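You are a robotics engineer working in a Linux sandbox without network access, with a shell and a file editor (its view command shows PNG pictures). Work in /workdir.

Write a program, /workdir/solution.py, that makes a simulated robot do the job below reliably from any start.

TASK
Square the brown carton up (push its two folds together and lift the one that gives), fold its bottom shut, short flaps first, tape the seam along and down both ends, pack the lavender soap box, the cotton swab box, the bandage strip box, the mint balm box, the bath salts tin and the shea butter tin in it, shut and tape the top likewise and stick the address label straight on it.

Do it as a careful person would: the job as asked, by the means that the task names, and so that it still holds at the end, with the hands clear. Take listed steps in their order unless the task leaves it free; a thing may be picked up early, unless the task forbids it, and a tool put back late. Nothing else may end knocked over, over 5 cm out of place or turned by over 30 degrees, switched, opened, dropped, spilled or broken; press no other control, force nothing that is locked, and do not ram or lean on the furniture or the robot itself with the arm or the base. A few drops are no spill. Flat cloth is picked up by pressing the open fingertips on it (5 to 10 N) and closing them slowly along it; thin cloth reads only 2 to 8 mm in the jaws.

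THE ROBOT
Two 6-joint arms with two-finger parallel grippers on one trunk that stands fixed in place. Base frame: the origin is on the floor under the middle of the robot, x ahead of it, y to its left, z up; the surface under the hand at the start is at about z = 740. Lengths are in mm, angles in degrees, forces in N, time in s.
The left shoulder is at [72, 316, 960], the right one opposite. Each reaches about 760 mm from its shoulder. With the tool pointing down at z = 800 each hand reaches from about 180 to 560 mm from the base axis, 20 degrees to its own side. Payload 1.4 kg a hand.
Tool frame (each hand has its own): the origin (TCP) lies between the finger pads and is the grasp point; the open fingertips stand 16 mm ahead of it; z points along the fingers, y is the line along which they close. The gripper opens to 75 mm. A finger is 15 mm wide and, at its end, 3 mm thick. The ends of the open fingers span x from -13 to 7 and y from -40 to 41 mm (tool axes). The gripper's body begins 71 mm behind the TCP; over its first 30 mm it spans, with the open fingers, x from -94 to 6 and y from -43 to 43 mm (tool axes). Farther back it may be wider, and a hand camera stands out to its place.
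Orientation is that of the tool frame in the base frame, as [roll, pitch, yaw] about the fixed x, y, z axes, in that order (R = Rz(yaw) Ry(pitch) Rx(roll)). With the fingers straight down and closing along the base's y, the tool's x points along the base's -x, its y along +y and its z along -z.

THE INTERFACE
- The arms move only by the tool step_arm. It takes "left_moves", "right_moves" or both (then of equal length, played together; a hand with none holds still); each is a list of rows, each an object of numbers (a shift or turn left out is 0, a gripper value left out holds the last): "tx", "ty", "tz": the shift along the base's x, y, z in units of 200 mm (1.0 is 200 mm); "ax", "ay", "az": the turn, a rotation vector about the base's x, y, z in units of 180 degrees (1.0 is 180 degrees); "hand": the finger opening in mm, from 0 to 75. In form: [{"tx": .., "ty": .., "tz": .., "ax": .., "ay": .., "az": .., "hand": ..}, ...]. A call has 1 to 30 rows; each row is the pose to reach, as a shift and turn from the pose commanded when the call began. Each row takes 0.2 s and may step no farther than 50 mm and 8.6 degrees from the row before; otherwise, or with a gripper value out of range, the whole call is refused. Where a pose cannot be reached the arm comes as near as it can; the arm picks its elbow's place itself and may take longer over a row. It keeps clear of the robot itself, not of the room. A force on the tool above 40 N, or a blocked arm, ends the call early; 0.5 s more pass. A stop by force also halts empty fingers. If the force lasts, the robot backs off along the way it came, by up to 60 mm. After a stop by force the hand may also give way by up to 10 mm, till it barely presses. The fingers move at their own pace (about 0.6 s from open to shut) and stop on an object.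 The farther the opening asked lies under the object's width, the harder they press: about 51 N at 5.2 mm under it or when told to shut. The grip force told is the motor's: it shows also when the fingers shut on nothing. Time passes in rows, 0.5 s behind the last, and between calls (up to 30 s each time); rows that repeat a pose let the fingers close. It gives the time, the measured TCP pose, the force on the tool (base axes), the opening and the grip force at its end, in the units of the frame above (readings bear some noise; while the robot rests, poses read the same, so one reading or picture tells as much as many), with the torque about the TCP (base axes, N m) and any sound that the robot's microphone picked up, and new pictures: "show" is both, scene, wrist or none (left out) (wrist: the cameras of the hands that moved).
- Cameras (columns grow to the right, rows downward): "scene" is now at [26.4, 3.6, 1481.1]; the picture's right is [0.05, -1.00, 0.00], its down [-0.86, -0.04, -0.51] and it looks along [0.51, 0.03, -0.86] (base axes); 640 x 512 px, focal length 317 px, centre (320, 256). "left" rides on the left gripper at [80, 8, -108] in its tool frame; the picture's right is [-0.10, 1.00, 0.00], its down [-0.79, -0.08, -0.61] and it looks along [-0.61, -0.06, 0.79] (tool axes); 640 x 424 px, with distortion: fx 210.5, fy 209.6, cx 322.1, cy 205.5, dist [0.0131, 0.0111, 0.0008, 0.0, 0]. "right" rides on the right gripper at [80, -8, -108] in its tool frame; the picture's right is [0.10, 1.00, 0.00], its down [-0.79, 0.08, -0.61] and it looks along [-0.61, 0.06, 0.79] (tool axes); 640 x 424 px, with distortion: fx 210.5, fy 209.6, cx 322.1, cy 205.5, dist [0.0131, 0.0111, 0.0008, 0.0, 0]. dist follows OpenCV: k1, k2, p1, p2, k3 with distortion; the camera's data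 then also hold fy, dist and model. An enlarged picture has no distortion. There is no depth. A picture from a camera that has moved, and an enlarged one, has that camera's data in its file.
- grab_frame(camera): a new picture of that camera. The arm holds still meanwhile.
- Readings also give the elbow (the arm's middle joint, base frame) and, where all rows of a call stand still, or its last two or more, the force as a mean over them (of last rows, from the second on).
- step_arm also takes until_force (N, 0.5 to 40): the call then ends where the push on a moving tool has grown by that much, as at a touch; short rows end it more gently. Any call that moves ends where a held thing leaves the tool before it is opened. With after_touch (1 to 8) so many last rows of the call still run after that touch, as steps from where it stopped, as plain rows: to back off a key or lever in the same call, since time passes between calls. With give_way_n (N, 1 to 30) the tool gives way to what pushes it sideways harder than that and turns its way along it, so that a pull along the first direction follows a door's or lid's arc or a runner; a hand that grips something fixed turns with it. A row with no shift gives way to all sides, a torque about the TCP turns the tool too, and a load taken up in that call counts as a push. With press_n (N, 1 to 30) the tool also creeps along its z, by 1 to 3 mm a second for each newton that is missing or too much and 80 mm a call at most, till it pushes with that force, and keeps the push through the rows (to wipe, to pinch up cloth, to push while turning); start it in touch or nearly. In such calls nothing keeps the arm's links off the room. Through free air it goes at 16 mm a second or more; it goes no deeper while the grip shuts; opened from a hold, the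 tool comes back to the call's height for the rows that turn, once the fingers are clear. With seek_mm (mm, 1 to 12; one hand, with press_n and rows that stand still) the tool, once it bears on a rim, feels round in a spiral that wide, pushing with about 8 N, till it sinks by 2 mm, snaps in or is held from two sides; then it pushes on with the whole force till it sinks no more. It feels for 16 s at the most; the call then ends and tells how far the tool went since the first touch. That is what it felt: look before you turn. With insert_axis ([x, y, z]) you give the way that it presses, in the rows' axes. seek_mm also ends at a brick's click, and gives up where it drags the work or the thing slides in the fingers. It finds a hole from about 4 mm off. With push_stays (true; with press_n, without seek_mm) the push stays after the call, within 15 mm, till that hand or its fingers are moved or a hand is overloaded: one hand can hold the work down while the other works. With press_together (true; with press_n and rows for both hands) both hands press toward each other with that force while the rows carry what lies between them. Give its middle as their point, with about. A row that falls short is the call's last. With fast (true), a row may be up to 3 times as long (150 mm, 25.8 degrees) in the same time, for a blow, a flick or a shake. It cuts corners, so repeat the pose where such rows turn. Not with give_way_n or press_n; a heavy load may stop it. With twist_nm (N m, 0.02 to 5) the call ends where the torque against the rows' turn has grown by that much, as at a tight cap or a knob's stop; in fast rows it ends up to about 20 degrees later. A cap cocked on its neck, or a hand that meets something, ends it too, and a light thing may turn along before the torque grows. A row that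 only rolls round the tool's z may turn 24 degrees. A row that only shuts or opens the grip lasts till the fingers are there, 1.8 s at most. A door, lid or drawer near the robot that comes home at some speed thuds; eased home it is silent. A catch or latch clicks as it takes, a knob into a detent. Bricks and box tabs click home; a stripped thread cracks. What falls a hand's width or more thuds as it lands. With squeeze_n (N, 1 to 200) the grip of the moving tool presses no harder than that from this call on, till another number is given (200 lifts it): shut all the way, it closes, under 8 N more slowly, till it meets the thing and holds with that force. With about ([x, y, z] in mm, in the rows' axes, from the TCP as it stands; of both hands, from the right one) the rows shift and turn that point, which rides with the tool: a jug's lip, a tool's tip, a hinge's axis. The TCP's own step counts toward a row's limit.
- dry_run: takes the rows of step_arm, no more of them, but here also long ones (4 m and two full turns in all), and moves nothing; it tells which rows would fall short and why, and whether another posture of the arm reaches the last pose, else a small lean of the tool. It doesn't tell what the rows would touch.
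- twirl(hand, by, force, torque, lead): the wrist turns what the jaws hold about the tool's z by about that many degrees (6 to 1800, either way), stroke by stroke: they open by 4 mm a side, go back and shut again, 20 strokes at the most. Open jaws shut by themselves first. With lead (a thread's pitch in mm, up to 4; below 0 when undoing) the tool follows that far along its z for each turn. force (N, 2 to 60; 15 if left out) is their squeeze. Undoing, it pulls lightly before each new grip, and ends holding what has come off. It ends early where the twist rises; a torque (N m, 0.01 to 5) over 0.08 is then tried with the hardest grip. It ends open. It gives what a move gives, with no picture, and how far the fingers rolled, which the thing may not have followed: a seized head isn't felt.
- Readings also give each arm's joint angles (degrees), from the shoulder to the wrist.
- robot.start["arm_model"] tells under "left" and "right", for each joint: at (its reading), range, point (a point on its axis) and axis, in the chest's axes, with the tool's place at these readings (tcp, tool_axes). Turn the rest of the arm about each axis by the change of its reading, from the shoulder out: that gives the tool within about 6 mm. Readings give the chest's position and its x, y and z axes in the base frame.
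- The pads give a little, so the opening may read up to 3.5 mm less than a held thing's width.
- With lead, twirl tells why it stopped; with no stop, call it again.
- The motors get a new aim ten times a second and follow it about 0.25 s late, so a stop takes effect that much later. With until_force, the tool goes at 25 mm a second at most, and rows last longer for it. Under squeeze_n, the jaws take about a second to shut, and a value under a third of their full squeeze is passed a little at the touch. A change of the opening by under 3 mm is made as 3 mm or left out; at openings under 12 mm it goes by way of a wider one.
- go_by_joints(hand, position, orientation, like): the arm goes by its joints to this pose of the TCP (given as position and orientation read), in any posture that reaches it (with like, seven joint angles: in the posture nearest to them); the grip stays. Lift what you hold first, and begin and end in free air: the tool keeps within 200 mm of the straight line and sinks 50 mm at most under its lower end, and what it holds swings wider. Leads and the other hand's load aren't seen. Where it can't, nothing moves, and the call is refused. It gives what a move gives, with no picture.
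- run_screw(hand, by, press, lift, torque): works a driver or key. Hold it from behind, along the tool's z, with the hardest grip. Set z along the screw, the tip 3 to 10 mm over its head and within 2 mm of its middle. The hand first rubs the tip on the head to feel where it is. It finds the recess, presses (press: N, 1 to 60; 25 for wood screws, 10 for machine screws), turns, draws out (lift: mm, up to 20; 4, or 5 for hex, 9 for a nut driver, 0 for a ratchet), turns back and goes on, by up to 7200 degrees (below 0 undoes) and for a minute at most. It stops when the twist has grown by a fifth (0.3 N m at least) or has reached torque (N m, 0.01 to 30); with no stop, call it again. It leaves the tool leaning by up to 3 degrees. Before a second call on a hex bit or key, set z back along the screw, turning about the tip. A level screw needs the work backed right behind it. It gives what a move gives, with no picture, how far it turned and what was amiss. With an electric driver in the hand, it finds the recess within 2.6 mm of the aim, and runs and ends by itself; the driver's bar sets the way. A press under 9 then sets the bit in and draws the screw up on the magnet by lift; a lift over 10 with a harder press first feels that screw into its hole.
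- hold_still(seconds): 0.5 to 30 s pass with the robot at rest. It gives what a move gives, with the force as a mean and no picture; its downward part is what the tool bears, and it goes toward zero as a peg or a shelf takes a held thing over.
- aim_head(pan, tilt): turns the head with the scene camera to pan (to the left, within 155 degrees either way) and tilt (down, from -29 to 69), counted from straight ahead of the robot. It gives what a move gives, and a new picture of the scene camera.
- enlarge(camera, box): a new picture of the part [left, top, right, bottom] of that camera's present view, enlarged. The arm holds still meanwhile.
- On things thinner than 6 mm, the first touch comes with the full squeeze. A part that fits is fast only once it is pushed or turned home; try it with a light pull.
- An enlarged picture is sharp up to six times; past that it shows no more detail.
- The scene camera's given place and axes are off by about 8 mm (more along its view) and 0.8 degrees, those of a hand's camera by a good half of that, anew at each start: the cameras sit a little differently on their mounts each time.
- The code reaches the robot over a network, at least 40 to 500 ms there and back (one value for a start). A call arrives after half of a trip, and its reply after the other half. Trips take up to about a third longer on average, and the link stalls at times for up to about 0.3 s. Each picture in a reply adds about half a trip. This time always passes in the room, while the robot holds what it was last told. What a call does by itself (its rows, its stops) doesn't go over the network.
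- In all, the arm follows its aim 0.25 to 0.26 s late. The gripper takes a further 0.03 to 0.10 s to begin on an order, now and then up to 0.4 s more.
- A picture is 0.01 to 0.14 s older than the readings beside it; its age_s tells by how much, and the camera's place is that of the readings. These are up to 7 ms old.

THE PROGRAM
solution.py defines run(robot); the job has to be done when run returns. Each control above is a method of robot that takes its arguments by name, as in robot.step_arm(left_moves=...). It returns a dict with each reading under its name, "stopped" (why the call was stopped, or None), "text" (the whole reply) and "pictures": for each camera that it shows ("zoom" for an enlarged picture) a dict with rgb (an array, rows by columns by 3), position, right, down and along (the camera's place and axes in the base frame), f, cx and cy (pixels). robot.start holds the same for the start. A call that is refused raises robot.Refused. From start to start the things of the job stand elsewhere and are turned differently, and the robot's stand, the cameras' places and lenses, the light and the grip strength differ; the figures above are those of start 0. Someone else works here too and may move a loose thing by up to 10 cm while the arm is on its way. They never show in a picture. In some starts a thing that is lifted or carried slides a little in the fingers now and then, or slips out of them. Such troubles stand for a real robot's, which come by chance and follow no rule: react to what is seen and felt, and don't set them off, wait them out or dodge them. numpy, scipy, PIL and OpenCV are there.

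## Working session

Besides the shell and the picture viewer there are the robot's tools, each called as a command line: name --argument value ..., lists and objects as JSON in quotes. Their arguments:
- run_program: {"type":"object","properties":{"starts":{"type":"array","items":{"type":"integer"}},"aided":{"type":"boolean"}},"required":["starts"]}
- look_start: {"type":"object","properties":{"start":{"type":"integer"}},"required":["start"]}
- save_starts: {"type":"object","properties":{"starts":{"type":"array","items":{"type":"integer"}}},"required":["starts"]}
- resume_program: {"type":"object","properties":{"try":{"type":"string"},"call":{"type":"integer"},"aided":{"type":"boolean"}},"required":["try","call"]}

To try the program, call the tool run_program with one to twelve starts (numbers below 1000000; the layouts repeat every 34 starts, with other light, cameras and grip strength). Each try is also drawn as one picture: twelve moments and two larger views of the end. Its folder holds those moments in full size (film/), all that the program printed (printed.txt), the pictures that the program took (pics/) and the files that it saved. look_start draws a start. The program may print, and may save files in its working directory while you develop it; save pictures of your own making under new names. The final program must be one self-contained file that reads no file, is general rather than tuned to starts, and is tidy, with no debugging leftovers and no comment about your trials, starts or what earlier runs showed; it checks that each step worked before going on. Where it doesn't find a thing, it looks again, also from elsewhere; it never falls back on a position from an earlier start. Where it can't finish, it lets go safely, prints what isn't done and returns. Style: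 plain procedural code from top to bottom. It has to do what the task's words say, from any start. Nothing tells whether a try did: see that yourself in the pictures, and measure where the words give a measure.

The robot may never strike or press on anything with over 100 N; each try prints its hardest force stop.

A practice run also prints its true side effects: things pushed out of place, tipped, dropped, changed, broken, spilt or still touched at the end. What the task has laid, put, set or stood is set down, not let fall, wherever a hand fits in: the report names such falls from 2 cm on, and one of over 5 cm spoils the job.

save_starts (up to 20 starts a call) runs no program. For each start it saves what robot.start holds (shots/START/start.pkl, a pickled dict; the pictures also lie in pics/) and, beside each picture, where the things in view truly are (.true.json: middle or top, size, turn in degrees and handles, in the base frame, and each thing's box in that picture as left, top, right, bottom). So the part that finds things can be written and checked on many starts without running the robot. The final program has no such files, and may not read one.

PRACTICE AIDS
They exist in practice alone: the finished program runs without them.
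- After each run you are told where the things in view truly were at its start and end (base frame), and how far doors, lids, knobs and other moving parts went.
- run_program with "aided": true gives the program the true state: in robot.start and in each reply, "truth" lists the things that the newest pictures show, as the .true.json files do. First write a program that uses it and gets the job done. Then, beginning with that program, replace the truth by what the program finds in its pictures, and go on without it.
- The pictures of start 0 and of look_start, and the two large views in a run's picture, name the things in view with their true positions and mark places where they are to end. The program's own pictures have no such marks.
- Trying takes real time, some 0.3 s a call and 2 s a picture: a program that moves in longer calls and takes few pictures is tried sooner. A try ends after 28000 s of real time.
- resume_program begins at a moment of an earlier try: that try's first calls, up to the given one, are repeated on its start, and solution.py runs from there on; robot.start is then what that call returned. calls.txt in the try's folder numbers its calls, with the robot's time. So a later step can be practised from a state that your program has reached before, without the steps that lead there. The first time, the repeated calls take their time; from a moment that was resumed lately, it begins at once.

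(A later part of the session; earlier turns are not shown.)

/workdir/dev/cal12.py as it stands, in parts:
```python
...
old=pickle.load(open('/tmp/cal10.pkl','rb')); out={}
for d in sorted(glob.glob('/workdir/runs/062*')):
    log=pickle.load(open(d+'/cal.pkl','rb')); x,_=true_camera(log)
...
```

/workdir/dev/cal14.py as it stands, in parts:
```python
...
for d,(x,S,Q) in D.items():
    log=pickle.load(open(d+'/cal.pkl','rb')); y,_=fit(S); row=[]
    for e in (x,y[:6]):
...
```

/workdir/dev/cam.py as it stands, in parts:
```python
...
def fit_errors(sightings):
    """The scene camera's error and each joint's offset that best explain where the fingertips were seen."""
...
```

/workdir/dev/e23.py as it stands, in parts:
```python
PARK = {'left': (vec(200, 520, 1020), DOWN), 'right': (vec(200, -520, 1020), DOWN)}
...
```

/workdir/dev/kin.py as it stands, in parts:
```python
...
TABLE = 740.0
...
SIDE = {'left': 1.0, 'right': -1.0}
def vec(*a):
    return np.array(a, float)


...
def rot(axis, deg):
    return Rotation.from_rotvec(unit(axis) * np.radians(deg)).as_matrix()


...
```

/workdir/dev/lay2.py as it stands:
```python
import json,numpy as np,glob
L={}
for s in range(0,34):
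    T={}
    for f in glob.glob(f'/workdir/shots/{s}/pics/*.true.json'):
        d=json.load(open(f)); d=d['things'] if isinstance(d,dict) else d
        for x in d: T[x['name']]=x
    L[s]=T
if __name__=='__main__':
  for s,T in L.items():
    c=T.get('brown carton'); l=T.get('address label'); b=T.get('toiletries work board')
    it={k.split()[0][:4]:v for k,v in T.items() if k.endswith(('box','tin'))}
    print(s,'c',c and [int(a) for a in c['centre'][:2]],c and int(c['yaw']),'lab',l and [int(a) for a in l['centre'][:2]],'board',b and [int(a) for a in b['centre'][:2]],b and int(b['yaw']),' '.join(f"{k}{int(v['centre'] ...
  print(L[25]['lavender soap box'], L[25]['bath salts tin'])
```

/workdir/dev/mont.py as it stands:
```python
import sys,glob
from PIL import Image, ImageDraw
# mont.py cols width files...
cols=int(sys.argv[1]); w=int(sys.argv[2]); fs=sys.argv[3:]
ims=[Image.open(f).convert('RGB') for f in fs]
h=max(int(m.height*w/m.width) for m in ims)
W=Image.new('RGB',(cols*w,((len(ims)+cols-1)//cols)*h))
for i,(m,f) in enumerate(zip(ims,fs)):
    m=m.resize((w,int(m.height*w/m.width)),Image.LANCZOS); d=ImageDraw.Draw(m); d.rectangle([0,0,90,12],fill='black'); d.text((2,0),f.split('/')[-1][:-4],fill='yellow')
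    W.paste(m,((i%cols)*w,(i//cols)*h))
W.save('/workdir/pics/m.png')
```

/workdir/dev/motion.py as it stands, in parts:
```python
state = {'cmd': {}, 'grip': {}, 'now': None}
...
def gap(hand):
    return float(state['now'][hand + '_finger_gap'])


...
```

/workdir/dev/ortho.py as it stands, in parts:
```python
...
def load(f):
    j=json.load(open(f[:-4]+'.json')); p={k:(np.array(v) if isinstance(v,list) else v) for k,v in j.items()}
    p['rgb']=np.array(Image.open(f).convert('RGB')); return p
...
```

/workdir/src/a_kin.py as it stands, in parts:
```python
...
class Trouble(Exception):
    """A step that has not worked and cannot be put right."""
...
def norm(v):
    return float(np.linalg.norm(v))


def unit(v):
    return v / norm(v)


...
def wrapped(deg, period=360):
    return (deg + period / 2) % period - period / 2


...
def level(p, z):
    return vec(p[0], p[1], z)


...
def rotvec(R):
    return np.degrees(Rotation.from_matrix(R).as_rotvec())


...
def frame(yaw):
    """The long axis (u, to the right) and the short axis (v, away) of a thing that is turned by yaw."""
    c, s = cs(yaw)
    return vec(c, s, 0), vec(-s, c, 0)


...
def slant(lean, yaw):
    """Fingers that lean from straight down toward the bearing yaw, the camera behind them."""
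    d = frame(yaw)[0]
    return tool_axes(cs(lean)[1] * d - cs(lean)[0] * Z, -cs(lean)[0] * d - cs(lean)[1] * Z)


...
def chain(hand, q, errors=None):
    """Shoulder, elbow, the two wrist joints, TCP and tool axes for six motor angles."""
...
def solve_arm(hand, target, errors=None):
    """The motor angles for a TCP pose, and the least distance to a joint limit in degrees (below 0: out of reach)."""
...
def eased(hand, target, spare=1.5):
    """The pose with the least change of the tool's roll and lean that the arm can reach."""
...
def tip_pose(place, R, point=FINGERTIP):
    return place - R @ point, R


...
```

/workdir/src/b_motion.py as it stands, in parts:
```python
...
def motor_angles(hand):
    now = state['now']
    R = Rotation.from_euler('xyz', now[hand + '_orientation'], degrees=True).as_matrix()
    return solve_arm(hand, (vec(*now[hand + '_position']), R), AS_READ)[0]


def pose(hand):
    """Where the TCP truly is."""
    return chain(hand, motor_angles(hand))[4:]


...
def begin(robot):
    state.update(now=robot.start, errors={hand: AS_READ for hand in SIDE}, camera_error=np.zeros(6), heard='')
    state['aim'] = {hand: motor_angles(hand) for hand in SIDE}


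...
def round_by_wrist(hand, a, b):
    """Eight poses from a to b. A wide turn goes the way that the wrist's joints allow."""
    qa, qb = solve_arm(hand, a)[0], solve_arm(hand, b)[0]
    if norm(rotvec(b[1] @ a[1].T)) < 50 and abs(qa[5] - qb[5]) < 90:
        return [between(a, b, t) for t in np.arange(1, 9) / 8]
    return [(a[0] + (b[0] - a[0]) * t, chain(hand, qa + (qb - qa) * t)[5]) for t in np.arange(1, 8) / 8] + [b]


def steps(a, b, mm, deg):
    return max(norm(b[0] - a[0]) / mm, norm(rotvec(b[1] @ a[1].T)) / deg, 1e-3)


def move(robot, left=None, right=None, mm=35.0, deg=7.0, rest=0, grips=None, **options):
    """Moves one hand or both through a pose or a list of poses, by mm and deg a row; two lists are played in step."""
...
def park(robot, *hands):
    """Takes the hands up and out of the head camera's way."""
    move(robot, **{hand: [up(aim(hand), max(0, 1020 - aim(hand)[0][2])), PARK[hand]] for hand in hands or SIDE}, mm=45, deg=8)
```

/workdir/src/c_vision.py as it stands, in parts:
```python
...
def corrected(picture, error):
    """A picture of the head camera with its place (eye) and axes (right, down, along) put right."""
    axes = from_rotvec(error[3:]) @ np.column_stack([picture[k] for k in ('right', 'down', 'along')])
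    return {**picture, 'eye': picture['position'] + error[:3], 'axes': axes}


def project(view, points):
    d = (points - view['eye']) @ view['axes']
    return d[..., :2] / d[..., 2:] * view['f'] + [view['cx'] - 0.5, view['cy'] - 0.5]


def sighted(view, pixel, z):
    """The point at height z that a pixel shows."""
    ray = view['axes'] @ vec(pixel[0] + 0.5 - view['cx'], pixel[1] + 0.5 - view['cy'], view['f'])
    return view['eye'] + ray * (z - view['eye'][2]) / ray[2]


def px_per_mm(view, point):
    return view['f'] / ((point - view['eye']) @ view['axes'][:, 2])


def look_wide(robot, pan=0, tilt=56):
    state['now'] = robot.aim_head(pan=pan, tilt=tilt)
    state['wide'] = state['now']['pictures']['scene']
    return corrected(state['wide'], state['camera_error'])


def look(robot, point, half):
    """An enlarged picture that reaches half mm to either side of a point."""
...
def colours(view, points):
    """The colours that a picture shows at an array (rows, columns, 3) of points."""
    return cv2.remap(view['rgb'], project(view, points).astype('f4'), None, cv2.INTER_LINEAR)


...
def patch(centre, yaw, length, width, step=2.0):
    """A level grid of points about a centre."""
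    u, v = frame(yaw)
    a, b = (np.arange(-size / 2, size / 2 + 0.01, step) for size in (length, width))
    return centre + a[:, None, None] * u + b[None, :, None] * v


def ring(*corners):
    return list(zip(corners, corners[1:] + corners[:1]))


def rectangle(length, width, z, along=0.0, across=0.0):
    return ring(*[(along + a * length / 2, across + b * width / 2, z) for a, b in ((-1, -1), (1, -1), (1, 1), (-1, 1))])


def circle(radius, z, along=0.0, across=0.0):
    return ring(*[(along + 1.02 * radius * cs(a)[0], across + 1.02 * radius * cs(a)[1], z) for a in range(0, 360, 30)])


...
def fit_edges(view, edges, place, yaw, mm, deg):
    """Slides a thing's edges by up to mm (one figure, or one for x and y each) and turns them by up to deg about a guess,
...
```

```bash
cd /workdir/src; cat > d_calib.py <<'E'
# ---------------------------------------------------------------- calibration

TABLE_DEPTH, TABLE_WIDTH = 860.0, 1196.0
FINGER = np.array([(x, y, z) for z, xs, ys in ((16, (-4.5, 6), (0, 3.3)), (-14, (-32, 5.3), (0, 8))) for x in xs for y in ys])
USUAL_ERRORS = vec(0, 0, 0, 0, 0, 0, 0, 0, -4, 0, -1.2, 0, 0.8)
ERROR_SPREAD = vec(1, 0.7, 0.7, 2, 2, 3, 8, 5, 1.5, 0.3, 0.3, 0.1, 0.2)


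def robust_fit(misfit, start):
    return least_squares(misfit, least_squares(misfit, start, loss='soft_l1').x, loss='cauchy', f_scale=2)


def level_camera(view):
    """Finds the head camera's error from the table's edges. Gives the share of them that agrees."""
    middle = fit_edges(view, rectangle(TABLE_DEPTH, TABLE_WIDTH, TABLE), vec(720, 0), 0, 150, 0)[0]
    spread = vec(0.1, 0.1, 8, 0.7, 0.7, 0.7)
    x = np.r_[np.zeros(6), middle[1], middle[0] - TABLE_DEPTH / 2, middle[0] + TABLE_DEPTH / 2]

    def edges(x):
        return (Y, X, x[6] - TABLE_WIDTH / 2), (Y, X, x[6] + TABLE_WIDTH / 2), (X, Y, x[7]), (X, Y, x[8])

    def misfit(x):
        now = corrected(view, x[:6])
        return np.r_[[(sighted(now, pixel, TABLE) @ edges(x)[i][0] - edges(x)[i][2]) / 1.2 for i, pixel in seen], x[:6] / spread]
    for reach in (45, 12):
        now, seen = corrected(view, x[:6]), []
        for i, (across, along, offset) in enumerate(edges(x)):
            for s in np.linspace(-0.4, 0.4, 7) * (TABLE_DEPTH if i < 2 else TABLE_WIDTH) + middle @ along:
                piece = [(TABLE * Z - 60 * along, TABLE * Z + 60 * along)]
                place, _, score = fit_edges(now, piece, offset * across + s * along, 0, reach * across[:2], 0)
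                if score > 0.5:
                    seen.append((i, project(now, level(place, TABLE))))
        fit = robust_fit(misfit, x)
        x = fit.x
    state['camera_error'] = x[:6]
    return np.sum(np.abs(fit.fun[:-6]) < 2) / 28


def finger_marks(target, opening):
    p, R = target
    return np.array([p + R @ vec(-2, s * (opening / 2 + 2), 6) for s in (-1, 1)])


def find_fingers(view, target, opening, reach):
    """The pixels of the two finger marks, found by the fingers' outlines; None where these do not show."""
    outlines = []
    for s in (-1, 1):
        points = target[0] + (FINGER + opening / 2 * Y) * vec(1, s, 1) @ target[1].T
        pixels = project(view, points)
        hull = cv2.convexHull(pixels.astype('f4'), returnPoints=False).ravel()
        outlines.append(np.array([(points[i], points[j]) for i, j in ring(*hull)
                                  if min(i, j) < 4 and norm(pixels[i] - pixels[j]) > 2.5 * px_per_mm(view, points[0])]))
    centre, seen = level(target[0], 0), []
    place, turn, _ = fit_edges(view, np.vstack(outlines) - centre, centre, 0, reach, 6)
    for outline, mark in zip(outlines, finger_marks(target, opening)):
        foot = level(mark, 0)
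        found, _, score = fit_edges(view, outline - foot, place + rot(Z, turn) @ (foot - centre), turn, 4, 3)
        if score < 0.66:
            return None
        seen.append(project(view, level(found, mark[2])))
    return np.array(seen)


def fit_arm(hand, shows):
    """Finds an arm's errors from pictures of its open fingers. Gives the number of pictures that agree."""
    def misfit(errors):
        rows = []
        for q, opening, view, seen in sightings:
            target = chain(hand, q, errors)[4:]
            a, b = (project(view, finger_marks(target, opening)) - seen) / px_per_mm(view, target[0])
            rows += [*(a + b) / 1.5, *(a - b) / 0.55]
        return np.r_[rows, (errors - USUAL_ERRORS) / ERROR_SPREAD]
    errors = USUAL_ERRORS
    for reach in (28, 6):
        sightings = [(q, opening, view, find_fingers(view, chain(hand, q, errors)[4:], opening, reach)) for q, opening, view in shows]
        sightings = [s for s in sightings if s[3] is not None]
        fit = robust_fit(misfit, errors)
        errors = fit.x
    state['errors'][hand] = errors
    return int(np.sum(np.abs(fit.fun[:-len(errors)]).reshape(-1, 4).max(1) < 4))


E
cat > t_table.py <<'E'
for f in ('a_kin','b_motion','c_vision','d_calib'): exec(open(f'/workdir/src/{f}.py').read())
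import pickle,glob,time
np.set_printoptions(suppress=True,linewidth=200)
state['errors']={}
for d in sorted(glob.glob('/workdir/runs/062*')):
    log=pickle.load(open(d+'/cal.pkl','rb')); print(d,level_camera(corrected(log['wide'],np.zeros(6))),state['camera_error'].round(2))
    old=pickle.load(open(d.replace('062','061')+'/cal.pkl','rb'))
    for hand in SIDE:
        S=[(solve_arm(hand,t,AS_READ)[0],g,corrected(pic,state['camera_error'])) for h,t,g,pic,*_ in log['shows']+old['shows'] if h==hand]
        for sub in (S,S[0::3],S[1::3],S[2::3]):
            n=fit_arm(hand,sub); s=SIDE[hand]; e=state['errors'][hand]
            if sub is S: ref=e
            U=[(vec(480,380*s,775),slant(20,0)),(vec(400,0,780),slant(0,-120*s)),(vec(430,80*s,912),slant(60,-66*s))]
            print('  ',hand,n,len(sub),e.round(1) if sub is S else [(chain(hand,solve_arm(hand,u,e)[0],ref)[4]-u[0]).round(1).tolist() for u in U])
for s in range(0,34,2):
    st=pickle.load(open(f'/workdir/shots/{s}/start.pkl','rb')); t=time.process_time(); print(s,round(level_camera(corrected(st['pictures']['scene'],np.zeros(6))),2),state['camera_error'][2:].round(2),round(time.process_time()-t,1))
E
python3 t_table.py
```

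```text
/workdir/runs/062_start1 0.8571428571428571 [  0.     0.   -10.82   0.26   0.03   0.88]
   left 34 38 [ -0.1   1.   -0.5  -1.4  -0.4  -1.7 -14.4   1.8  -3.6   0.   -1.3   0.    0.7]
   left 12 13 [[0.1, -0.2, 0.4], [0.4, 0.2, 0.4], [0.0, -0.0, 0.1]]
   left 12 13 [[-0.3, -0.5, -0.7], [-0.5, 0.1, -0.5], [-0.2, -0.2, -0.5]]
   left 10 12 [[0.3, 0.9, -0.4], [0.8, -0.6, -0.7], [0.5, -0.1, -0.4]]
   right 31 38 [ 0.3  1.1  0.1  0.4  1.3 -1.4 -5.2  1.6 -1.9 -0.1 -1.5  0.   0.8]
   right 12 13 [[-0.9, 0.9, 0.3], [-0.2, 0.2, 1.0], [-0.5, 0.3, 0.5]]
   right 9 13 [[-0.5, -0.3, -0.1], [-0.0, -0.4, -0.5], [0.0, -0.1, -0.2]]
   right 9 12 [[0.0, 0.5, -0.0], [-0.1, -0.7, -0.0], [-0.1, -0.1, -0.1]]
/workdir/runs/062_start25 0.75 [ 0.    0.    0.25 -0.65 -0.    0.82]
   left 30 38 [ 0.   1.2  0.2  1.7  1.1  5.6  4.4  4.8 -2.6  0.1 -1.7 -0.   0.8]
   left 9 13 [[-0.2, -0.1, 0.0], [0.4, 1.1, -0.4], [0.2, 0.3, -0.3]]
   left 11 13 [[-0.2, -0.0, 0.3], [0.1, 0.7, -0.2], [-0.1, 0.1, -0.2]]
   left 8 12 [[0.1, -0.6, 0.4], [0.2, -0.3, 0.7], [-0.0, -0.5, 0.1]]
   right 31 38 [-0.1  0.2  0.3  0.9  0.1 -2.6  2.6  3.5 -3.4  0.  -0.8 -0.   0.6]
   right 11 13 [[-0.4, -0.4, 1.1], [0.3, 0.6, 1.1], [-0.1, -0.1, 1.3]]
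   right 10 13 [[1.1, -0.1, -0.2], [-1.0, 0.9, -0.4], [0.1, 0.4, 0.1]]
   right 9 12 [[0.7, 0.0, 0.1], [-0.2, 0.5, -0.1], [0.4, 0.4, 0.8]]
/workdir/runs/062_start28 0.8214285714285714 [-0.    0.    2.51  0.18  0.23 -0.06]
   left 33 38 [ 0.   0.6  0.6  1.5  0.3 -0.8 14.4  6.  -3.3  0.4 -1.3 -0.   0.7]
   left 11 13 [[-0.2, -0.3, 0.3], [-0.3, 1.4, 0.3], [-0.1, 0.2, -0.4]]
   left 12 13 [[-0.6, -0.8, 0.0], [-0.0, -0.0, 0.7], [-0.4, 0.1, 0.7]]
   left 10 12 [[0.2, 1.2, -0.3], [0.8, 0.7, -2.2], [0.4, 0.5, -1.3]]
   right 26 38 [-0.5  1.1 -0.6 -2.3 -1.2  0.6 -4.9  2.8 -4.2 -0.1 -1.3 -0.   0.7]
   right 10 13 [[0.9, 0.1, -0.0], [0.4, -0.1, -0.4], [0.1, 0.0, 0.6]]
   right 10 13 [[0.3, -0.5, -0.4], [0.2, -0.3, -0.6], [0.4, -0.2, -0.6]]
   right 7 12 [[-0.0, -0.1, -1.4], [1.3, -0.4, -0.7], [0.9, -0.4, -0.7]]
0 0.61 [-13.74  -1.65  -0.57   0.54] 1.0
2 0.75 [ 1.13 -0.33  0.3   0.65] 0.9
4 0.82 [-13.75   0.07  -0.39  -0.23] 0.9
6 0.64 [-4.03 -2.26  0.54  0.18] 1.2
8 0.79 [ 0.48 -1.12  0.22  0.34] 0.9
10 0.46 [-10.66  -1.31  -0.25  -0.73] 1.1
12 0.57 [-12.04  -2.53  -1.11  -0.78] 1.1
14 0.68 [-12.97  -0.38  -0.4    0.5 ] 1.0
16 0.54 [-17.63   0.15  -0.17   0.68] 1.1
18 0.54 [-19.94  -0.35  -0.33  -0.29] 0.8
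20 0.61 [-13.23   1.52   0.77   0.91] 1.0
22 0.79 [ 1.61 -0.15  0.7  -0.51] 0.8
24 0.57 [-4.38  3.26  0.63  0.4 ] 0.8
26 0.46 [42.02 -0.33  1.01  0.05] 1.1
28 0.71 [3.45 0.47 0.33 0.02] 0.8
30 0.57 [-7.24  0.86 -0.21  0.65] 0.8
32 0.54 [-0.88 -2.2  -0.31 -0.43] 1.0
```

```bash
cd /workdir/src; cat > t_shows.py <<'E'
for f in ('a_kin','b_motion','c_vision','d_calib'): exec(open(f'/workdir/src/{f}.py').read())
import itertools
np.set_printoptions(suppress=True,linewidth=200)
state['errors']={h:USUAL_ERRORS for h in SIDE}; hand='left'
eye=vec(28,0,1485); A=np.column_stack([-Y,vec(-.829,0,-.559),vec(.559,0,-.829)])
view=dict(eye=eye,axes=A,f=1500,cx=320,cy=256)
def T(c): return tip_pose(vec(*c[:3]),slant(c[3],c[4])@rot(Z,c[5]))
BODY=np.array([(a,b,c) for a in(-94,6) for b in(-65,65) for c in(-55,-120)]+[(95,0,-95),(95,0,-120),(0,-40,16),(0,40,16)])
def clear(t,low):
    q,m=solve_arm(hand,t); sh,el,w1,w2,p,R=chain(hand,q); b=p+BODY@R.T
    return m>1 and b[:,2].min()>low and min(w1[2],w2[2])>low+45 and b[:,0].max()<525 and np.hypot(b[:,0],b[:,1]).min()>150 and np.hypot(*w2[:2])>170
def hidden(P,p,R):
    L=(np.linspace(P,P+unit(eye-P)*250,60)-p)@R
    return any(((L>lo)&(L<hi)).all(1).any() for lo,hi in (((-100,-62,-150),(25,62,-48)),((0,-22,-130),(100,30,-88)),((-85,-40,-260),(0,40,-100))))
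def ok(c):
    p,R=t=T(c); d=unit(p-eye)@R
    if d[2]>.55 or d[2]<-.3 or abs(d[1])>.5: return False
    q,m=solve_arm(hand,t)
    if m<9 or not clear(t,862): return False
    sh,el,w1,w2,_,_=chain(hand,q)
    if any(norm(np.cross(Q-eye,unit(p-eye)))<105 for Q in np.r_[np.linspace(el,w1,6),[w2]]): return False
    if any(hidden(p+R@vec(x,s*40,z),p,R) for s in(-1,1) for x,z in((0,16),(6,-14),(-30,-14))): return False
    return abs(project(dict(view,f=300),p)-(320,256)).max()<230
def J(f): 
    f0=f(USUAL_ERRORS); return np.column_stack([(f(USUAL_ERRORS+e*.01)-f0)/.01 for e in np.eye(13)])
def rows(c):
    q=solve_arm(hand,T(c))[0]; k=px_per_mm(view,T(c)[0])
    def f(e):
        a,b=project(view,finger_marks(chain(hand,q,e)[4:],75))/k; return np.r_[(a+b)/1.5,(a-b)/.55]
    return J(f)
def use(P,R):
    q=solve_arm(hand,(P,R))[0]
    return J(lambda e:np.r_[chain(hand,q,e)[4],1.5*rotvec(chain(hand,q,e)[5]@R.T)])
U=[use(vec(480,380,775),slant(20,0)),use(vec(400,300,775),slant(35,90)),use(vec(400,0,780),slant(0,-120)),use(vec(430,80,912),slant(60,-66)),use(vec(430,150,745),slant(22,-90)),use(vec(400,400,824),slant(80,0)),use(vec(640,420,775),slant(45,10))]
UU=np.vstack(U)
C=[c for c in itertools.product((220,300,380,470),(-100,0,100,200,320,440),(870,930,1000,1080),(20,45,65,85),range(-150,151,30),(-90,-45,0,45,90)) if ok(c)]; print(len(C))
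H={c:rows(c) for c in C}; H={c:h.T@h for c,h in H.items()}; H0=np.diag(1/ERROR_SPREAD**2)
cost=lambda S:np.trace(UU@np.linalg.solve(H0+sum(H[c] for c in S),UU.T))
def pick(S): return min((c for c in C if all(c[:3]!=s[:3] for s in S)),key=lambda c:cost(S+[c]))
S=[]
for n in range(12): S.append(pick(S))
for i in list(range(12))*2: S[i]=pick(S[:i]+S[i+1:])
Cv=np.linalg.inv(H0+sum(H[c] for c in S)); print(np.array([np.sqrt(np.diag(u@Cv@u.T)) for u in U]).round(1))
P=[PARK[hand]]+[T(c) for c in S]; D=np.zeros((13,13))
for i in range(13):
  for j in range(13):
    w=[P[i]]+round_by_wrist(hand,P[i],P[j]); D[i,j]=sum(steps(a,b,45,8) for a,b in zip(w,w[1:]))+100*sum(not clear(eased(hand,t,4),850) for t in w[1:-1])
rng=np.random.default_rng(0); best=None
for it in range(30):
    o=[0]+list(rng.permutation(12)+1)+[0]; f=lambda o:sum(D[a,b] for a,b in zip(o,o[1:]))
    while True:
        n=min((o[:i]+o[i:j][::-1]+o[j:] for i in range(1,13) for j in range(i+1,14)),key=f)
        if f(n)>=f(o)-1e-9: break
        o=n
    if best is None or f(o)<f(best): best=o
print(f(best),tuple(S[i-1] for i in best[1:-1]))
E
time python3 t_shows.py
```

```text
81
[[0.8 0.6 0.9 0.3 0.3 0.3]
 [1.  0.5 1.  0.3 0.5 0.3]
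 [0.7 0.7 1.  0.4 0.3 0.4]
 [0.6 0.3 0.7 0.3 0.3 0.2]
 [0.8 0.5 0.9 0.3 0.3 0.3]
 [0.7 0.6 1.2 0.4 0.3 0.2]
 [0.8 0.6 1.1 0.3 0.3 0.3]]
83.01431064745054 ((470, 440, 930, 85, -30, 45), (300, 200, 1080, 85, -30, 45), (220, 200, 930, 65, -60, 45), (380, 0, 930, 85, -60, 45), (380, -100, 930, 85, -90, 45), (220, -100, 1080, 85, -120, 0), (300, -100, 930, 65, -120, 0), (220, 0, 930, 65, -120, 0), (220, 100, 930, 65, -90, 0), (220, 100, 1080, 65, -90, 0), (470, 440, 1000, 65, -30, -90), (380, 440, 1000, 45, -30, -90))
real	0m3.787s
user	0m3.832s
sys	0m0.070s
```

```bash
cd /workdir; f=""; for r in 046_start25 047_start25 052_start25 055_start25 059_start25; do f="$f $(ls runs/$r/pics/*zoom.png | tail -1)"; done; f="$f $(ls runs/058_start25/pics/*zoom.png | tail -1) $(ls runs/058_start25/pics/*zoom.png | tail -5 | head -1) $(ls runs/051_start25/pics/*zoom.png | tail -1)  $(ls runs/053_start25/pics/*zoom.png | head -2 | tail -1)"; echo $f; python3 dev/mont.py 3 520 $f
```

```text
runs/046_start25/pics/038_zoom.png runs/047_start25/pics/110_zoom.png runs/052_start25/pics/195_zoom.png runs/055_start25/pics/224_zoom.png runs/059_start25/pics/358_zoom.png runs/058_start25/pics/258_zoom.png runs/058_start25/pics/246_zoom.png runs/051_start25/pics/203_zoom.png runs/053_start25/pics/148_zoom.png
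```

View /workdir/pics/m.png

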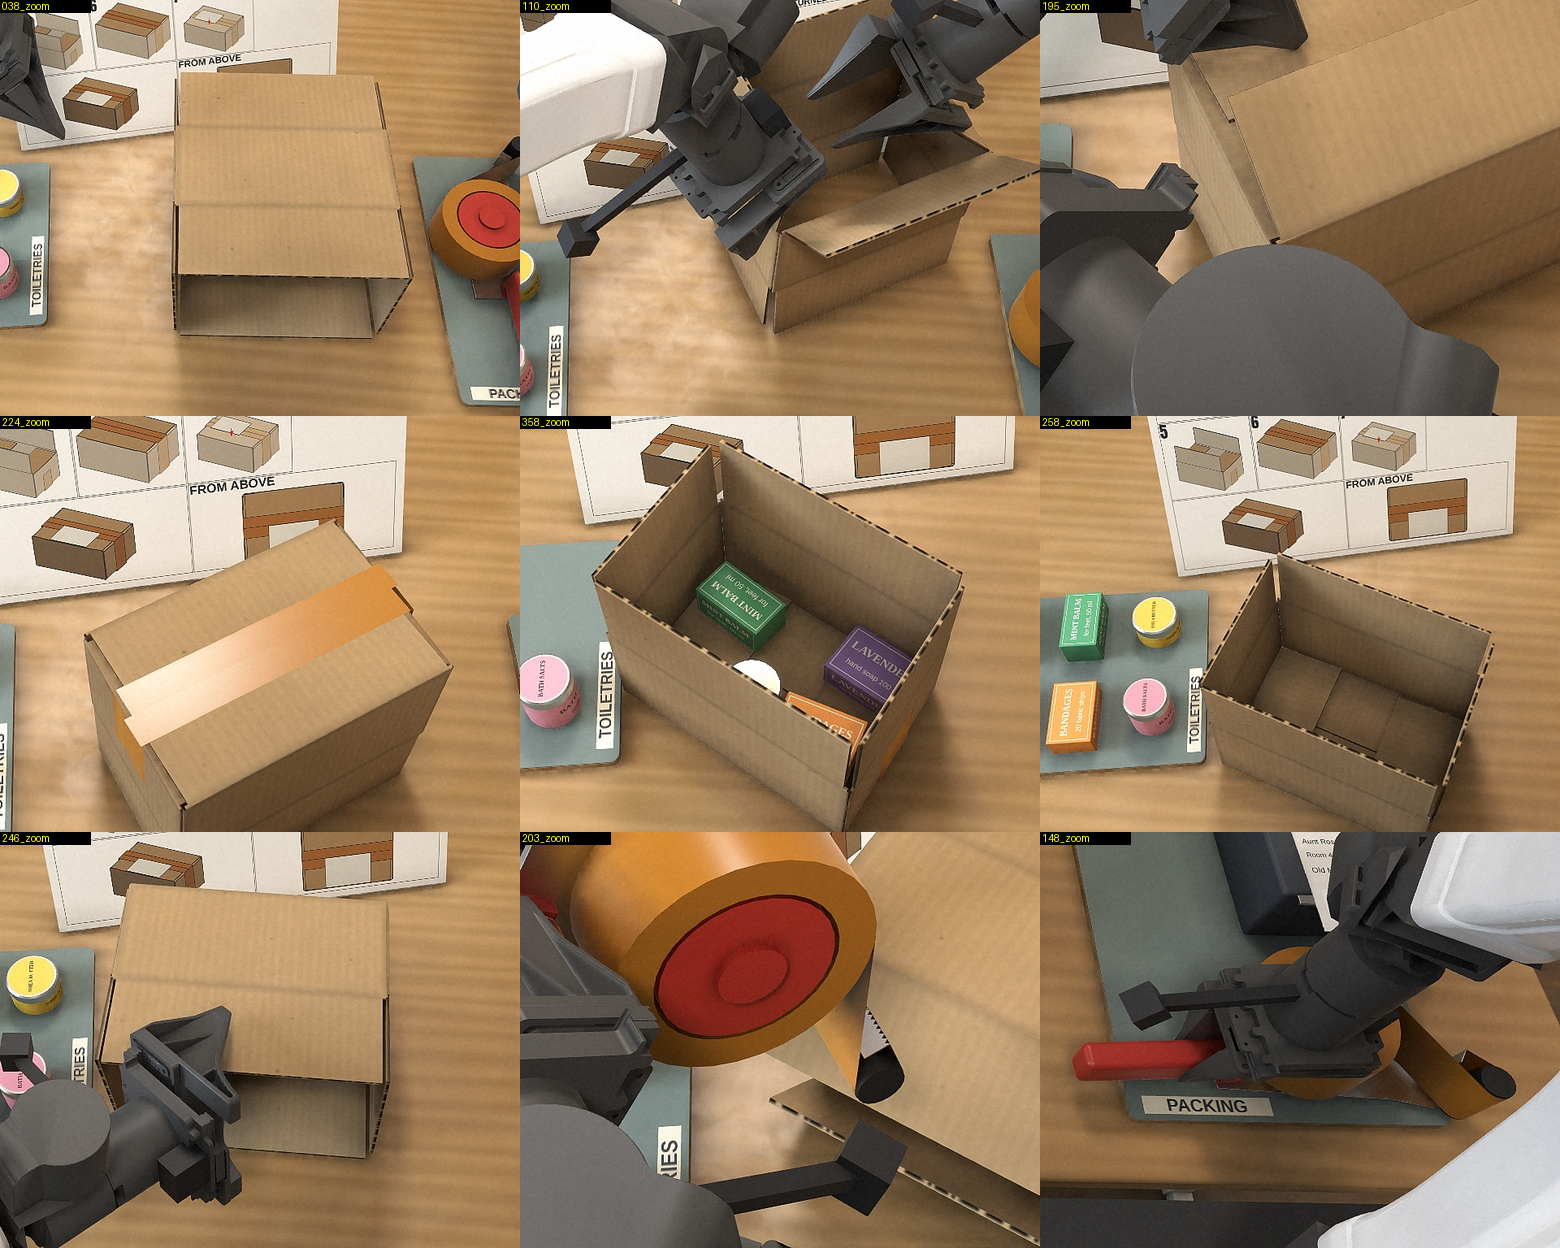

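```bash
cd /workdir/src; python3 - <<'E'
s=open('d_calib.py').read()
a=s.index('USUAL_ERRORS ='); b=s.index('def finger_marks'); c=s.index('def fit_arm')
head=s[:a]+'''# The left hand's poses in front of the head camera (place, lean, bearing, roll); the right hand's mirror them.
SHOWS = ((470, 440, 930, 85, -30, 45), (300, 200, 1080, 85, -30, 45), (220, 200, 930, 65, -60, 45),
         (380, 0, 930, 85, -60, 45), (380, -100, 930, 85, -90, 45), (220, -100, 1080, 85, -120, 0),
         (300, -100, 930, 65, -120, 0), (220, 0, 930, 65, -120, 0), (220, 100, 930, 65, -90, 0),
         (220, 100, 1080, 65, -90, 0), (470, 440, 1000, 65, -30, -90), (380, 440, 1000, 45, -30, -90))
# What to expect of the head camera's error and of each arm's, and by how much they may differ from that.
USUAL = np.r_[np.zeros(6), [0, 0.7, 0, 0, 0, 0, 0, 0, -3, 0, -1.3, 0, 0.75] * 2]
SPREAD = np.r_[5, 5, 8, 0.6, 0.6, 0.6, [0.7, 0.7, 0.7, 2, 2, 3, 7, 1.5, 1, 0.2, 0.3, 0.1, 0.15] * 2]


def table_edges(left, near, far):
    """Each edge of the table: the way across it, the way along it, where it lies, and its two ends."""
    right = left - TABLE_WIDTH
    return (Y, X, left, near, far), (Y, X, right, near, far), (X, Y, near, right, left), (X, Y, far, right, left)


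def find_table_edges(view, table, reach):
    """Pixels on the table's edges, each with the number of its edge."""
    seen = []
    for i, (across, along, offset, first, last) in enumerate(table_edges(*table)):
        piece = [(TABLE * Z - 60 * along, TABLE * Z + 60 * along)]
        for s in np.linspace(first + 80, last - 80, 7):
            place, _, score = fit_edges(view, piece, offset * across + s * along, 0, reach * across[:2], 0)
            if score > 0.5:
                seen.append((i, project(view, level(place, TABLE))))
    return seen


'''+s[b:c]+'''def fit_errors(wide, shows):
    """Finds the errors of the head camera and of both arms from the table's edges and the pictures of the fingers.
    Gives the least number of pictures of one hand that agree with them."""
    def arm(x, hand):
        return x[6:19] if hand == 'left' else x[19:32]

    def misfit(x):
        rows = []
        for hand, q, opening, picture, seen in fingers:
            view, target = corrected(picture, x[:6]), chain(hand, q, arm(x, hand))[4:]
            a, b = (project(view, finger_marks(target, opening)) - seen) / px_per_mm(view, target[0])
            rows += [*(a + b) / 1.5, *(a - b) / 0.55]
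        view, edges = corrected(wide, x[:6]), table_edges(*x[32:])
        rows += [(sighted(view, pixel, TABLE) @ edges[i][0] - edges[i][2]) / (1.0 if i < 2 else 3.0) for i, pixel in table]
        return np.r_[rows, (x[:32] - USUAL) / SPREAD]
    middle = fit_edges(wide, rectangle(TABLE_DEPTH, TABLE_WIDTH, TABLE), vec(720, 0), 0, 150, 0)[0]
    x = np.r_[USUAL, middle[1] + TABLE_WIDTH / 2, middle[0] - TABLE_DEPTH / 2, middle[0] + TABLE_DEPTH / 2]
    for reach in (36, 8):
        table = find_table_edges(corrected(wide, x[:6]), x[32:], reach + 8)
        fingers = [(hand, q, opening, picture, find_fingers(corrected(picture, x[:6]), chain(hand, q, arm(x, hand))[4:], opening, reach))
                   for hand, q, opening, picture in shows]
        fingers = [f for f in fingers if f[-1] is not None]
        for loss in ('soft_l1', 'cauchy'):
            x = least_squares(misfit, x, loss=loss, f_scale=2, x_scale=np.r_[SPREAD, 5, 5, 5], max_nfev=25).x
    state.update(camera_error=x[:6], errors={hand: arm(x, hand) for hand in SIDE})
    agree = np.abs(misfit(x)[:4 * len(fingers)]).reshape(-1, 4).max(1) < 4
    say('errors', x[:6], x[6:19], x[19:32], x[32:], len(table))  # dbg
    return min(sum(ok for ok, f in zip(agree, fingers) if f[0] == hand) for hand in SIDE)


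def calibrate(robot):
    """The motors' readings and the head camera's given place are both off: the camera watches the open fingers to put that right."""
    park(robot)
    wide, shows = look_wide(robot), []
    for lift in (0, 25):
        for hand, s in SIDE.items():
            for x, y, z, lean, yaw, roll in SHOWS:
                target = tip_pose(vec(x, s * y, z + lift), slant(lean, s * yaw) @ rot(Z, s * roll))
                move(robot, **{hand: target}, mm=45, deg=8, rest=2, grips={hand: 75})
                shows.append((hand, motor_angles(hand), gap(hand), look(robot, pose(hand)[0], 110)))
            park(robot, hand)
        if fit_errors(wide, shows) >= 7:
            return
    raise Trouble('the head camera does not make out the fingers')


'''
open('d_calib.py','w').write(head)
E
cat > t_table.py <<'E'
for f in ('a_kin','b_motion','c_vision','d_calib'): exec(open(f'/workdir/src/{f}.py').read())
import pickle,glob,time
np.set_printoptions(suppress=True,linewidth=200)
def say(*a): print(*[np.round(x,1) if isinstance(x,np.ndarray) else x for x in a])
out={}
for d in sorted(glob.glob('/workdir/runs/061*')):
    log=pickle.load(open(d+'/cal.pkl','rb')); t=time.process_time()
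    S=[(h,solve_arm(h,t,AS_READ)[0],g,pic) for h,t,g,pic,*_ in log['shows']]
    print(fit_errors(corrected(log['wide'],np.zeros(6)),S),time.process_time()-t); out[d]=state['camera_error']
    T=log['truth']; t=T['address label']; print('   label',fit_edges(corrected(log['right'],out[d]),rectangle(114,76,824),t['centre'],0,20,6)[0]-t['centre'],end='')
    t=T['lavender soap box']; print('   soap',fit_edges(corrected(log['left'],out[d]),rectangle(75,50,777),t['centre'],t['yaw'],20,6)[0]-t['centre'])
pickle.dump(out,open('/tmp/cams.pkl','wb'))
E
python3 t_table.py
cat > t_col.py <<'E'
for f in ('a_kin','b_motion','c_vision'): exec(open(f'/workdir/src/{f}.py').read())
import pickle,glob
np.set_printoptions(suppress=True,linewidth=200,precision=2)
exec(open('/workdir/dev/lay2.py').read().split('if __name__')[0])
R={}
for s in range(34):
    st=pickle.load(open(f'/workdir/shots/{s}/start.pkl','rb')); v=corrected(st['pictures']['scene'],np.zeros(6)); T=L[s]
    d=json.load(open(f'/workdir/shots/{s}/pics/000_scene.true.json')); d=d['things'] if isinstance(d,dict) else d; B={x['name']:x for x in d}
    def box(n,k=.25):
        l,t,r,b=B[n]['box']; w,h=r-l,b-t; return v['rgb'][int(t+k*h):int(b-k*h)+1,int(l+k*w):int(r-k*w)+1].reshape(-1,3).astype(float)
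    if 'address label' not in B: continue
    lab=box('address label',.1); white=np.percentile(lab,85,axis=0); R.setdefault('white',[]).append(white)
    for n in B:
        if n.endswith(('box','tin')) or n=='brown carton left wall':
            c=np.median(box(n),0); R.setdefault(n,[]).append(np.r_[np.log(c[[0,2]]/c[1]),np.log(c[[0,2]]/c[1])-np.log(white[[0,2]]/white[1]),c[1]])
for n,r in R.items(): r=np.array(r); print(n,len(r),'\n  ',*np.percentile(r,[10,50,90],axis=0))
E
python3 t_col.py
```

```text
errors [  4.9  -1.9 -11.2   0.4   0.    0.9] [ -0.2   1.   -0.3  -1.7  -0.4  -2.  -10.4  -0.1  -3.    0.   -1.4   0.    0.7] [ 0.2  1.1  0.2 -0.1  1.2 -1.5 -1.   0.3 -3.  -0.  -1.4  0.   0.7] [ 607.2  297.9 1159.5] 26
8 5.887542460000001
   label [  -2.6   -0.9 -824. ]   soap [  -1.1   -1.6 -763. ]
errors [-5.3 -1.4  1.8  0.1 -0.1 -0.1] [ 0.1  0.6 -0.2  2.3  1.7  1.8  5.3  0.4 -3.  -0.1 -1.  -0.   0.7] [ 0.2  0.6 -0.2  2.   1.2  0.5  3.7 -0.3 -3.   0.3 -1.   0.   0.7] [ 557.8  248.4 1108.4] 28
8 5.610805071000001
   label [  -0.9   -1.4 -824. ]   soap [  -2.1    0.  -763. ]
errors [-0.9 -3.1  0.  -0.8  0.   0.8] [-0.2  1.2  0.1  1.6  0.9  5.3  1.8  0.3 -3.   0.1 -1.5  0.   0.7] [-0.2  0.5  0.2  1.   0.5 -2.6  0.  -0.  -3.   0.2 -1.  -0.   0.7] [ 505.   196.1 1052.1] 27
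8 5.937243629999999
   label [  -4.    -3.1 -824. ]   soap [  -5.4   -2.6 -763. ]
errors [-0.9 -2.3  2.3 -0.   0.2 -0.1] [-0.1  0.9  0.6  1.3  0.4 -0.7 12.2  0.6 -3.   0.1 -1.4  0.   0.8] [-0.5  1.1 -0.4 -2.2 -0.9  0.8 -6.2 -0.4 -2.8 -0.1 -1.4 -0.   0.7] [ 558.5  354.3 1213.3] 24
8 5.597507866000001
   label [   4.9    0.5 -824. ]   soap [   4.7    0.2 -763. ]Traceback (most recent call last):
  File "/workdir/src/t_col.py", line 12, in <module>
    lab=box('address label',.1); white=np.percentile(lab,85,axis=0); R.setdefault('white',[]).append(white)
  File "/workdir/src/t_col.py", line 10, in box
    l,t,r,b=B[n]['box']; w,h=r-l,b-t; return v['rgb'][int(t+k*h):int(b-k*h)+1,int(l+k*w):int(r-k*w)+1].reshape(-1,3).astype(float)
            ~~~~^^^^^^^
KeyError: 'box'
```

```bash
cd /workdir/src; python3 -c "
import json;d=json.load(open('/workdir/shots/3/pics/000_scene.true.json'));print(str(d)[:400])"; sed -i "s/B\[n\]\['box'\]/[v_ for k_,v_ in B[n].items() if 'box' in k_ or 'pix' in k_][0]/" t_col.py; python3 t_col.py
```

```text
{'time_s': 0.0, 'things': [{'name': 'brown carton', 'centre': [368.0, 70.0, 742.0], 'size': [220.0, 96.0, 4.0], 'yaw': -81.0, 'tilt': 0, 'foot_top_z': [740.0, 743.0]}, {'name': 'lavender soap box', 'centre': [381.0, 326.0, 763.0], 'size': [75.0, 50.0, 28.0], 'yaw': 94.0, 'tilt': 0, 'foot_top_z': [749.0, 777.0], 'box': [162, 277, 199, 302]}, {'name': 'brown carton inside', 'top': [326.0, 63.0, 818.Traceback (most recent call last):
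  File "/workdir/src/t_col.py", line 12, in <module>
    lab=box('address label',.1); white=np.percentile(lab,85,axis=0); R.setdefault('white',[]).append(white)
  File "/workdir/src/t_col.py", line 10, in box
    l,t,r,b=[v_ for k_,v_ in B[n].items() if 'box' in k_ or 'pix' in k_][0]; w,h=r-l,b-t; return v['rgb'][int(t+k*h):int(b-k*h)+1,int(l+k*w):int(r-k*w)+1].reshape(-1,3).astype(float)
            ~~~~~~~~~~~~~~~~~~~~~~~~~~~~~~~~~~~~~~~~~~~~~~~~~~~~~~~~~~~~^^^
IndexError: list index out of range
```

```bash
cd /workdir/src; sed -i "s/B={x\['name'\]:x for x in d}/B={x['name']:x for x in d if 'box' in x}/" t_col.py; python3 t_col.py
```

```text
white 8 
   [246.7  246.15 243.4 ] [250.68 251.5  247.5 ] [255.  255.  252.2]
lavender soap box 8 
   [  0.12   0.17   0.14   0.17 134.4 ] [  0.16   0.25   0.16   0.28 174.5 ] [  0.22   0.31   0.22   0.31 207.75]
cotton swab box 8 
   [ -0.25  -0.    -0.24   0.   152.4 ] [ -0.19   0.05  -0.19   0.07 223.  ] [ -0.08   0.11  -0.08   0.11 249.6 ]
bandage strip box 8 
   [  0.14  -0.56   0.14  -0.56 152.2 ] [  0.2   -0.44   0.21  -0.41 194.  ] [  0.34  -0.28   0.33  -0.27 216.  ]
mint balm box 8 
   [ -0.46  -0.38  -0.45  -0.37 169.6 ] [ -0.4   -0.31  -0.41  -0.29 199.  ] [ -0.36  -0.26  -0.36  -0.24 220.2 ]
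bath salts tin 8 
   [  0.16  -0.04   0.17  -0.04 101.9 ] [  0.34  -0.02   0.33  -0.   141.5 ] [  0.42   0.02   0.42   0.04 158.7 ]
shea butter tin 8 
   [  0.03  -0.85   0.03  -0.85 191.9 ] [  0.07  -0.71   0.08  -0.7  220.5 ] [  0.14  -0.6    0.13  -0.59 239.6 ]
brown carton left wall 8 
   [  0.17  -0.4    0.17  -0.4  138.8 ] [  0.2   -0.35   0.2   -0.36 168.  ] [  0.24  -0.32   0.23  -0.29 204.6 ]
```

```bash
cd /workdir/src; cat > e_things.py <<'E'
# ---------------------------------------------------------------- finding things

BOARD, FEEDER_TOP, GUN_LEVEL = TABLE + 9, TABLE + 84, TABLE + 38
LABEL = (114, 76)
# Each item: its size, its range of hues, and the saturation that it has at least.
ITEMS = {'lavender soap box': ((75, 50, 28), (250, 320), 0.25), 'cotton swab box': ((75, 50, 30), (178, 225), 0.3),
         'bandage strip box': ((70, 45, 26), (18, 43), 0.7), 'mint balm box': ((70, 40, 34), (105, 165), 0.45),
         'bath salts tin': ((46, 46, 48), (-40, 18), 0.25), 'shea butter tin': ((50, 50, 34), (44, 72), 0.55)}
# The carton's outer size (along u, along v, high) in each of its shapes.
CARTON = {'flat': (382, 248, 8), 'tube lying': (228, 248, 158), 'tube standing': (228, 158, 248),
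          'one end shut': (228, 158, 174), 'on its side': (228, 174, 158), 'shut': (228, 158, 100)}


def search(robot, what, finder, centre, half):
    """Looks about a place till the finder makes the thing out; each time it looks farther round, and with the head turned."""
    for pan, more in ((None, 0), (None, 100), (12, 160), (-12, 160)):
        if pan is not None:
            look_wide(robot, pan, 60)
        found = finder(look(robot, centre, half + more), more)
        if pan is not None:
            look_wide(robot)
        if found is not None:
            return found
    raise Trouble(f'{what} is not to be seen')


def colour_share(view, points, hues, saturation):
    """For each point, how well it has the given colour, from 0 to 1."""
    h, s, _ = hsv(colours(view, points))
    return ((h - hues[0]) % 360 < hues[1] - hues[0]) * np.clip(s / saturation, 0, 1) ** 3


def colour_spots(view, centre, half, hues, saturation):
    """The three places about a centre where a colour stands out most."""
    grid = patch(centre, 0, 2 * half, 2 * half)
    share = colour_share(view, grid, hues, saturation)
    spots = cv2.GaussianBlur(share, (0, 0), 7) - cv2.GaussianBlur(share, (0, 0), 25)
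    peaks = (spots == cv2.dilate(spots, np.ones((21, 21)))) & (spots > 0.1)
    return grid[peaks][np.argsort(-spots[peaks])[:3]]


def item_in(view, name, centre, half, floor=BOARD):
    """Place and yaw of an item that stands within half mm of a centre, or None."""
    (length, width, height), hues, saturation = ITEMS[name]
    top, fits = floor + height, []
    for spot in colour_spots(view, level(centre, top), half, hues, saturation):
        if length == width:
            place, yaw, score = fit_edges(view, circle(width / 2, top), spot, 0, 32, 0)
        else:
            place, yaw, score = fit_edges(view, rectangle(length, width, top), spot, 0, 20, 90)
        share = colour_share(view, patch(level(place, top), yaw, length + 10, width + 10), hues, saturation).mean()
        fits.append((score + 0.3 * min(share, 0.5), place, yaw))
    score, place, yaw = max(fits, key=lambda f: f[0], default=(0, None, None))
    noted(name, place, yaw, score)  # dbg
    return (place, yaw) if score > 0.72 else None


def find_item(robot, name, near, half):
    return search(robot, 'the ' + name, lambda view, more: item_in(view, name, near, half + more), level(near, BOARD + 30), half + 40)


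def find_label(robot, near, half):
    """Place and yaw of the label on its feeder."""
    def finder(view, more):
        place, yaw, score = fit_edges(view, rectangle(*LABEL, FEEDER_TOP), near, 0, half + more, 12)
        _, saturation, _ = hsv(colours(view, patch(level(place, FEEDER_TOP), yaw, LABEL[0] - 10, LABEL[1] - 10)))
        noted('address label', place, yaw - 90, score)  # dbg
        return (level(place, FEEDER_TOP), yaw) if score > 0.75 and np.median(saturation) < 0.2 else None
    return search(robot, 'the label', finder, level(near, FEEDER_TOP), half + 80)


GUN_EDGES = rectangle(125, 22, GUN_LEVEL + 17, 2.5) + circle(53, GUN_LEVEL + 24, 129, 27) + circle(36, GUN_LEVEL + 24, 129, 27)


def find_gun(robot, near, yaw):
    """Place of the middle of the gun's handle, and the bearing from there to its head."""
    def finder(view, more):
        place, turn, score = fit_edges(view, GUN_EDGES, near, yaw, 50 + more / 1.5, 12 + more / 4)
        red = colour_share(view, patch(level(place, GUN_LEVEL + 17), turn, 90, 12), (-20, 18), 0.5).mean()
        noted('red tape gun', place + rot(Z, turn) @ vec(93, 17, 0), turn, score, red)  # dbg
        return (level(place, GUN_LEVEL), turn) if score > 0.55 and red > 0.5 else None
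    return search(robot, 'the tape gun', finder, level(near, GUN_LEVEL) + 70 * frame(yaw)[0], 210)


def cuboid(view, place, yaw, size, shear=0.0):
    """The edges of a box on the table that the camera can see; its top may be shifted along u."""
    eye, edges = (view['eye'] - level(place, 0)) @ rot(Z, yaw), rectangle(*size[:2], TABLE + size[2], shear)
    for a, b in np.array(rectangle(*size[:2], TABLE)):
        rise = vec(shear, 0, size[2])
        if size[2] > 20 and unit(np.cross(b - a, rise)) @ unit(eye - a) > 0.06:
            edges += [(a, b), (a, a + rise), (b, b + rise)]
    return edges


def carton_in(view, shape, place, yaw, mm, deg, shear=0.0):
    for reach in ((mm, deg), (4, 2)):
        edges = cuboid(view, place, yaw, CARTON[shape], shear)
        if shape == 'flat':
            edges += [((-37 + side, 50 * end, TABLE + 8), (-37 + side, 122 * end, TABLE + 8)) for side in (-3, 3) for end in (-1, 1)]
        place, yaw, score = fit_edges(view, edges, place, yaw, *reach)
    return level(place, TABLE), yaw, score


def find_carton(robot, shape, near, yaw, mm=50, deg=16):
    """Place of the carton's middle on the table, and the yaw of its long axis."""
    def finder(view, more):
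        place, turn, score = carton_in(view, shape, near, yaw, mm + more / 2, deg + more / 5)
        noted(shape, place, turn, score)  # dbg
        return (place, turn) if score > (0.42 if shape == 'flat' else 0.5) else None
    size = CARTON[shape]
    return search(robot, f'the carton ({shape})', finder, level(near, TABLE + size[2] / 2), 0.7 * norm(size) + mm)


E
cat > t_find.py <<'E'
for f in ('a_kin','b_motion','c_vision','d_calib','e_things'): exec(open(f'/workdir/src/{f}.py').read())
import pickle,glob,time
from PIL import Image
np.set_printoptions(suppress=True,linewidth=200)
cams=pickle.load(open('/tmp/cams.pkl','rb'))
def noted(name,p,yaw,*s):
    if name=='flat': name='brown carton'; p=p-77*frame(yaw)[0]
    t=T.get(name)
    if t: print('   ',name[:10],(p-t['centre'])[:2].round(1),round(wrapped(yaw-t['yaw'],180),1) if 'tin' not in name else '',np.round(s,2),end=';')
ims=[]
for d,e in cams.items():
    log=pickle.load(open(d+'/cal.pkl','rb')); T=log['truth']; lab=vec(*T['address label']['centre']); print('\n',d)
    T['red tape gun']=dict(centre=lab+vec(-27,126,0),yaw=0)
    look=lambda r,c,h:corrected(log[key],e); look_wide=lambda *a:None
    key='wide'; find_label(None,vec(500,-410),140)
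    key='right'; find_label(None,lab,20); g,a=find_gun(None,lab+vec(-120,109,0),0)
    im=log[key]['rgb'].copy()
    for e_ in GUN_EDGES: cv2.line(im,*[tuple(map(int,project(look(0,0,0),level(g,0)+rot(Z,a)@vec(*q)))) for q in e_],(0,255,0),1)
    ims.append(im)
    key='mid'; find_carton(None,'flat',lab+vec(-20,400,0),-90,130,28); print()
    key='left'
    for n in ITEMS: find_item(None,n,lab+vec(10,805,0),220)
Image.fromarray(np.vstack([np.hstack(ims[:2]),np.hstack(ims[2:])])).save('/workdir/pics/m.png')
E
time python3 t_find.py
```

```text
 /workdir/runs/061_start1
    address la [-2.5 -0.9] -0.4 [0.86];    address la [-2.6 -0.9] -0.4 [0.84];    red tape g [-1.1 -0.4] -1.0 [0.73 0.96];    brown cart [-0.5 -0.1] 0.0 [0.45];
    lavender s [-2.3 -2. ] 0.3 [0.9];    cotton swa [-59.7 -32.7] 80.4 [0.63];    cotton swa [-47.5 -21.3] -0.3 [0.61];    cotton swa [-47.5 -21.3] -0.3 [0.61];    cotton swa [-47.5 -21.3] -0.3 [0.61];Traceback (most recent call last):
  File "/workdir/src/t_find.py", line 22, in <module>
    for n in ITEMS: find_item(None,n,lab+vec(10,805,0),220)
                    ~~~~~~~~~^^^^^^^^^^^^^^^^^^^^^^^^^^^^^^
  File "<string>", line 59, in find_item
  File "<string>", line 24, in search
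Trouble: the cotton swab box is not to be seen

real	0m7.682s
user	0m8.131s
sys	0m0.555s
```

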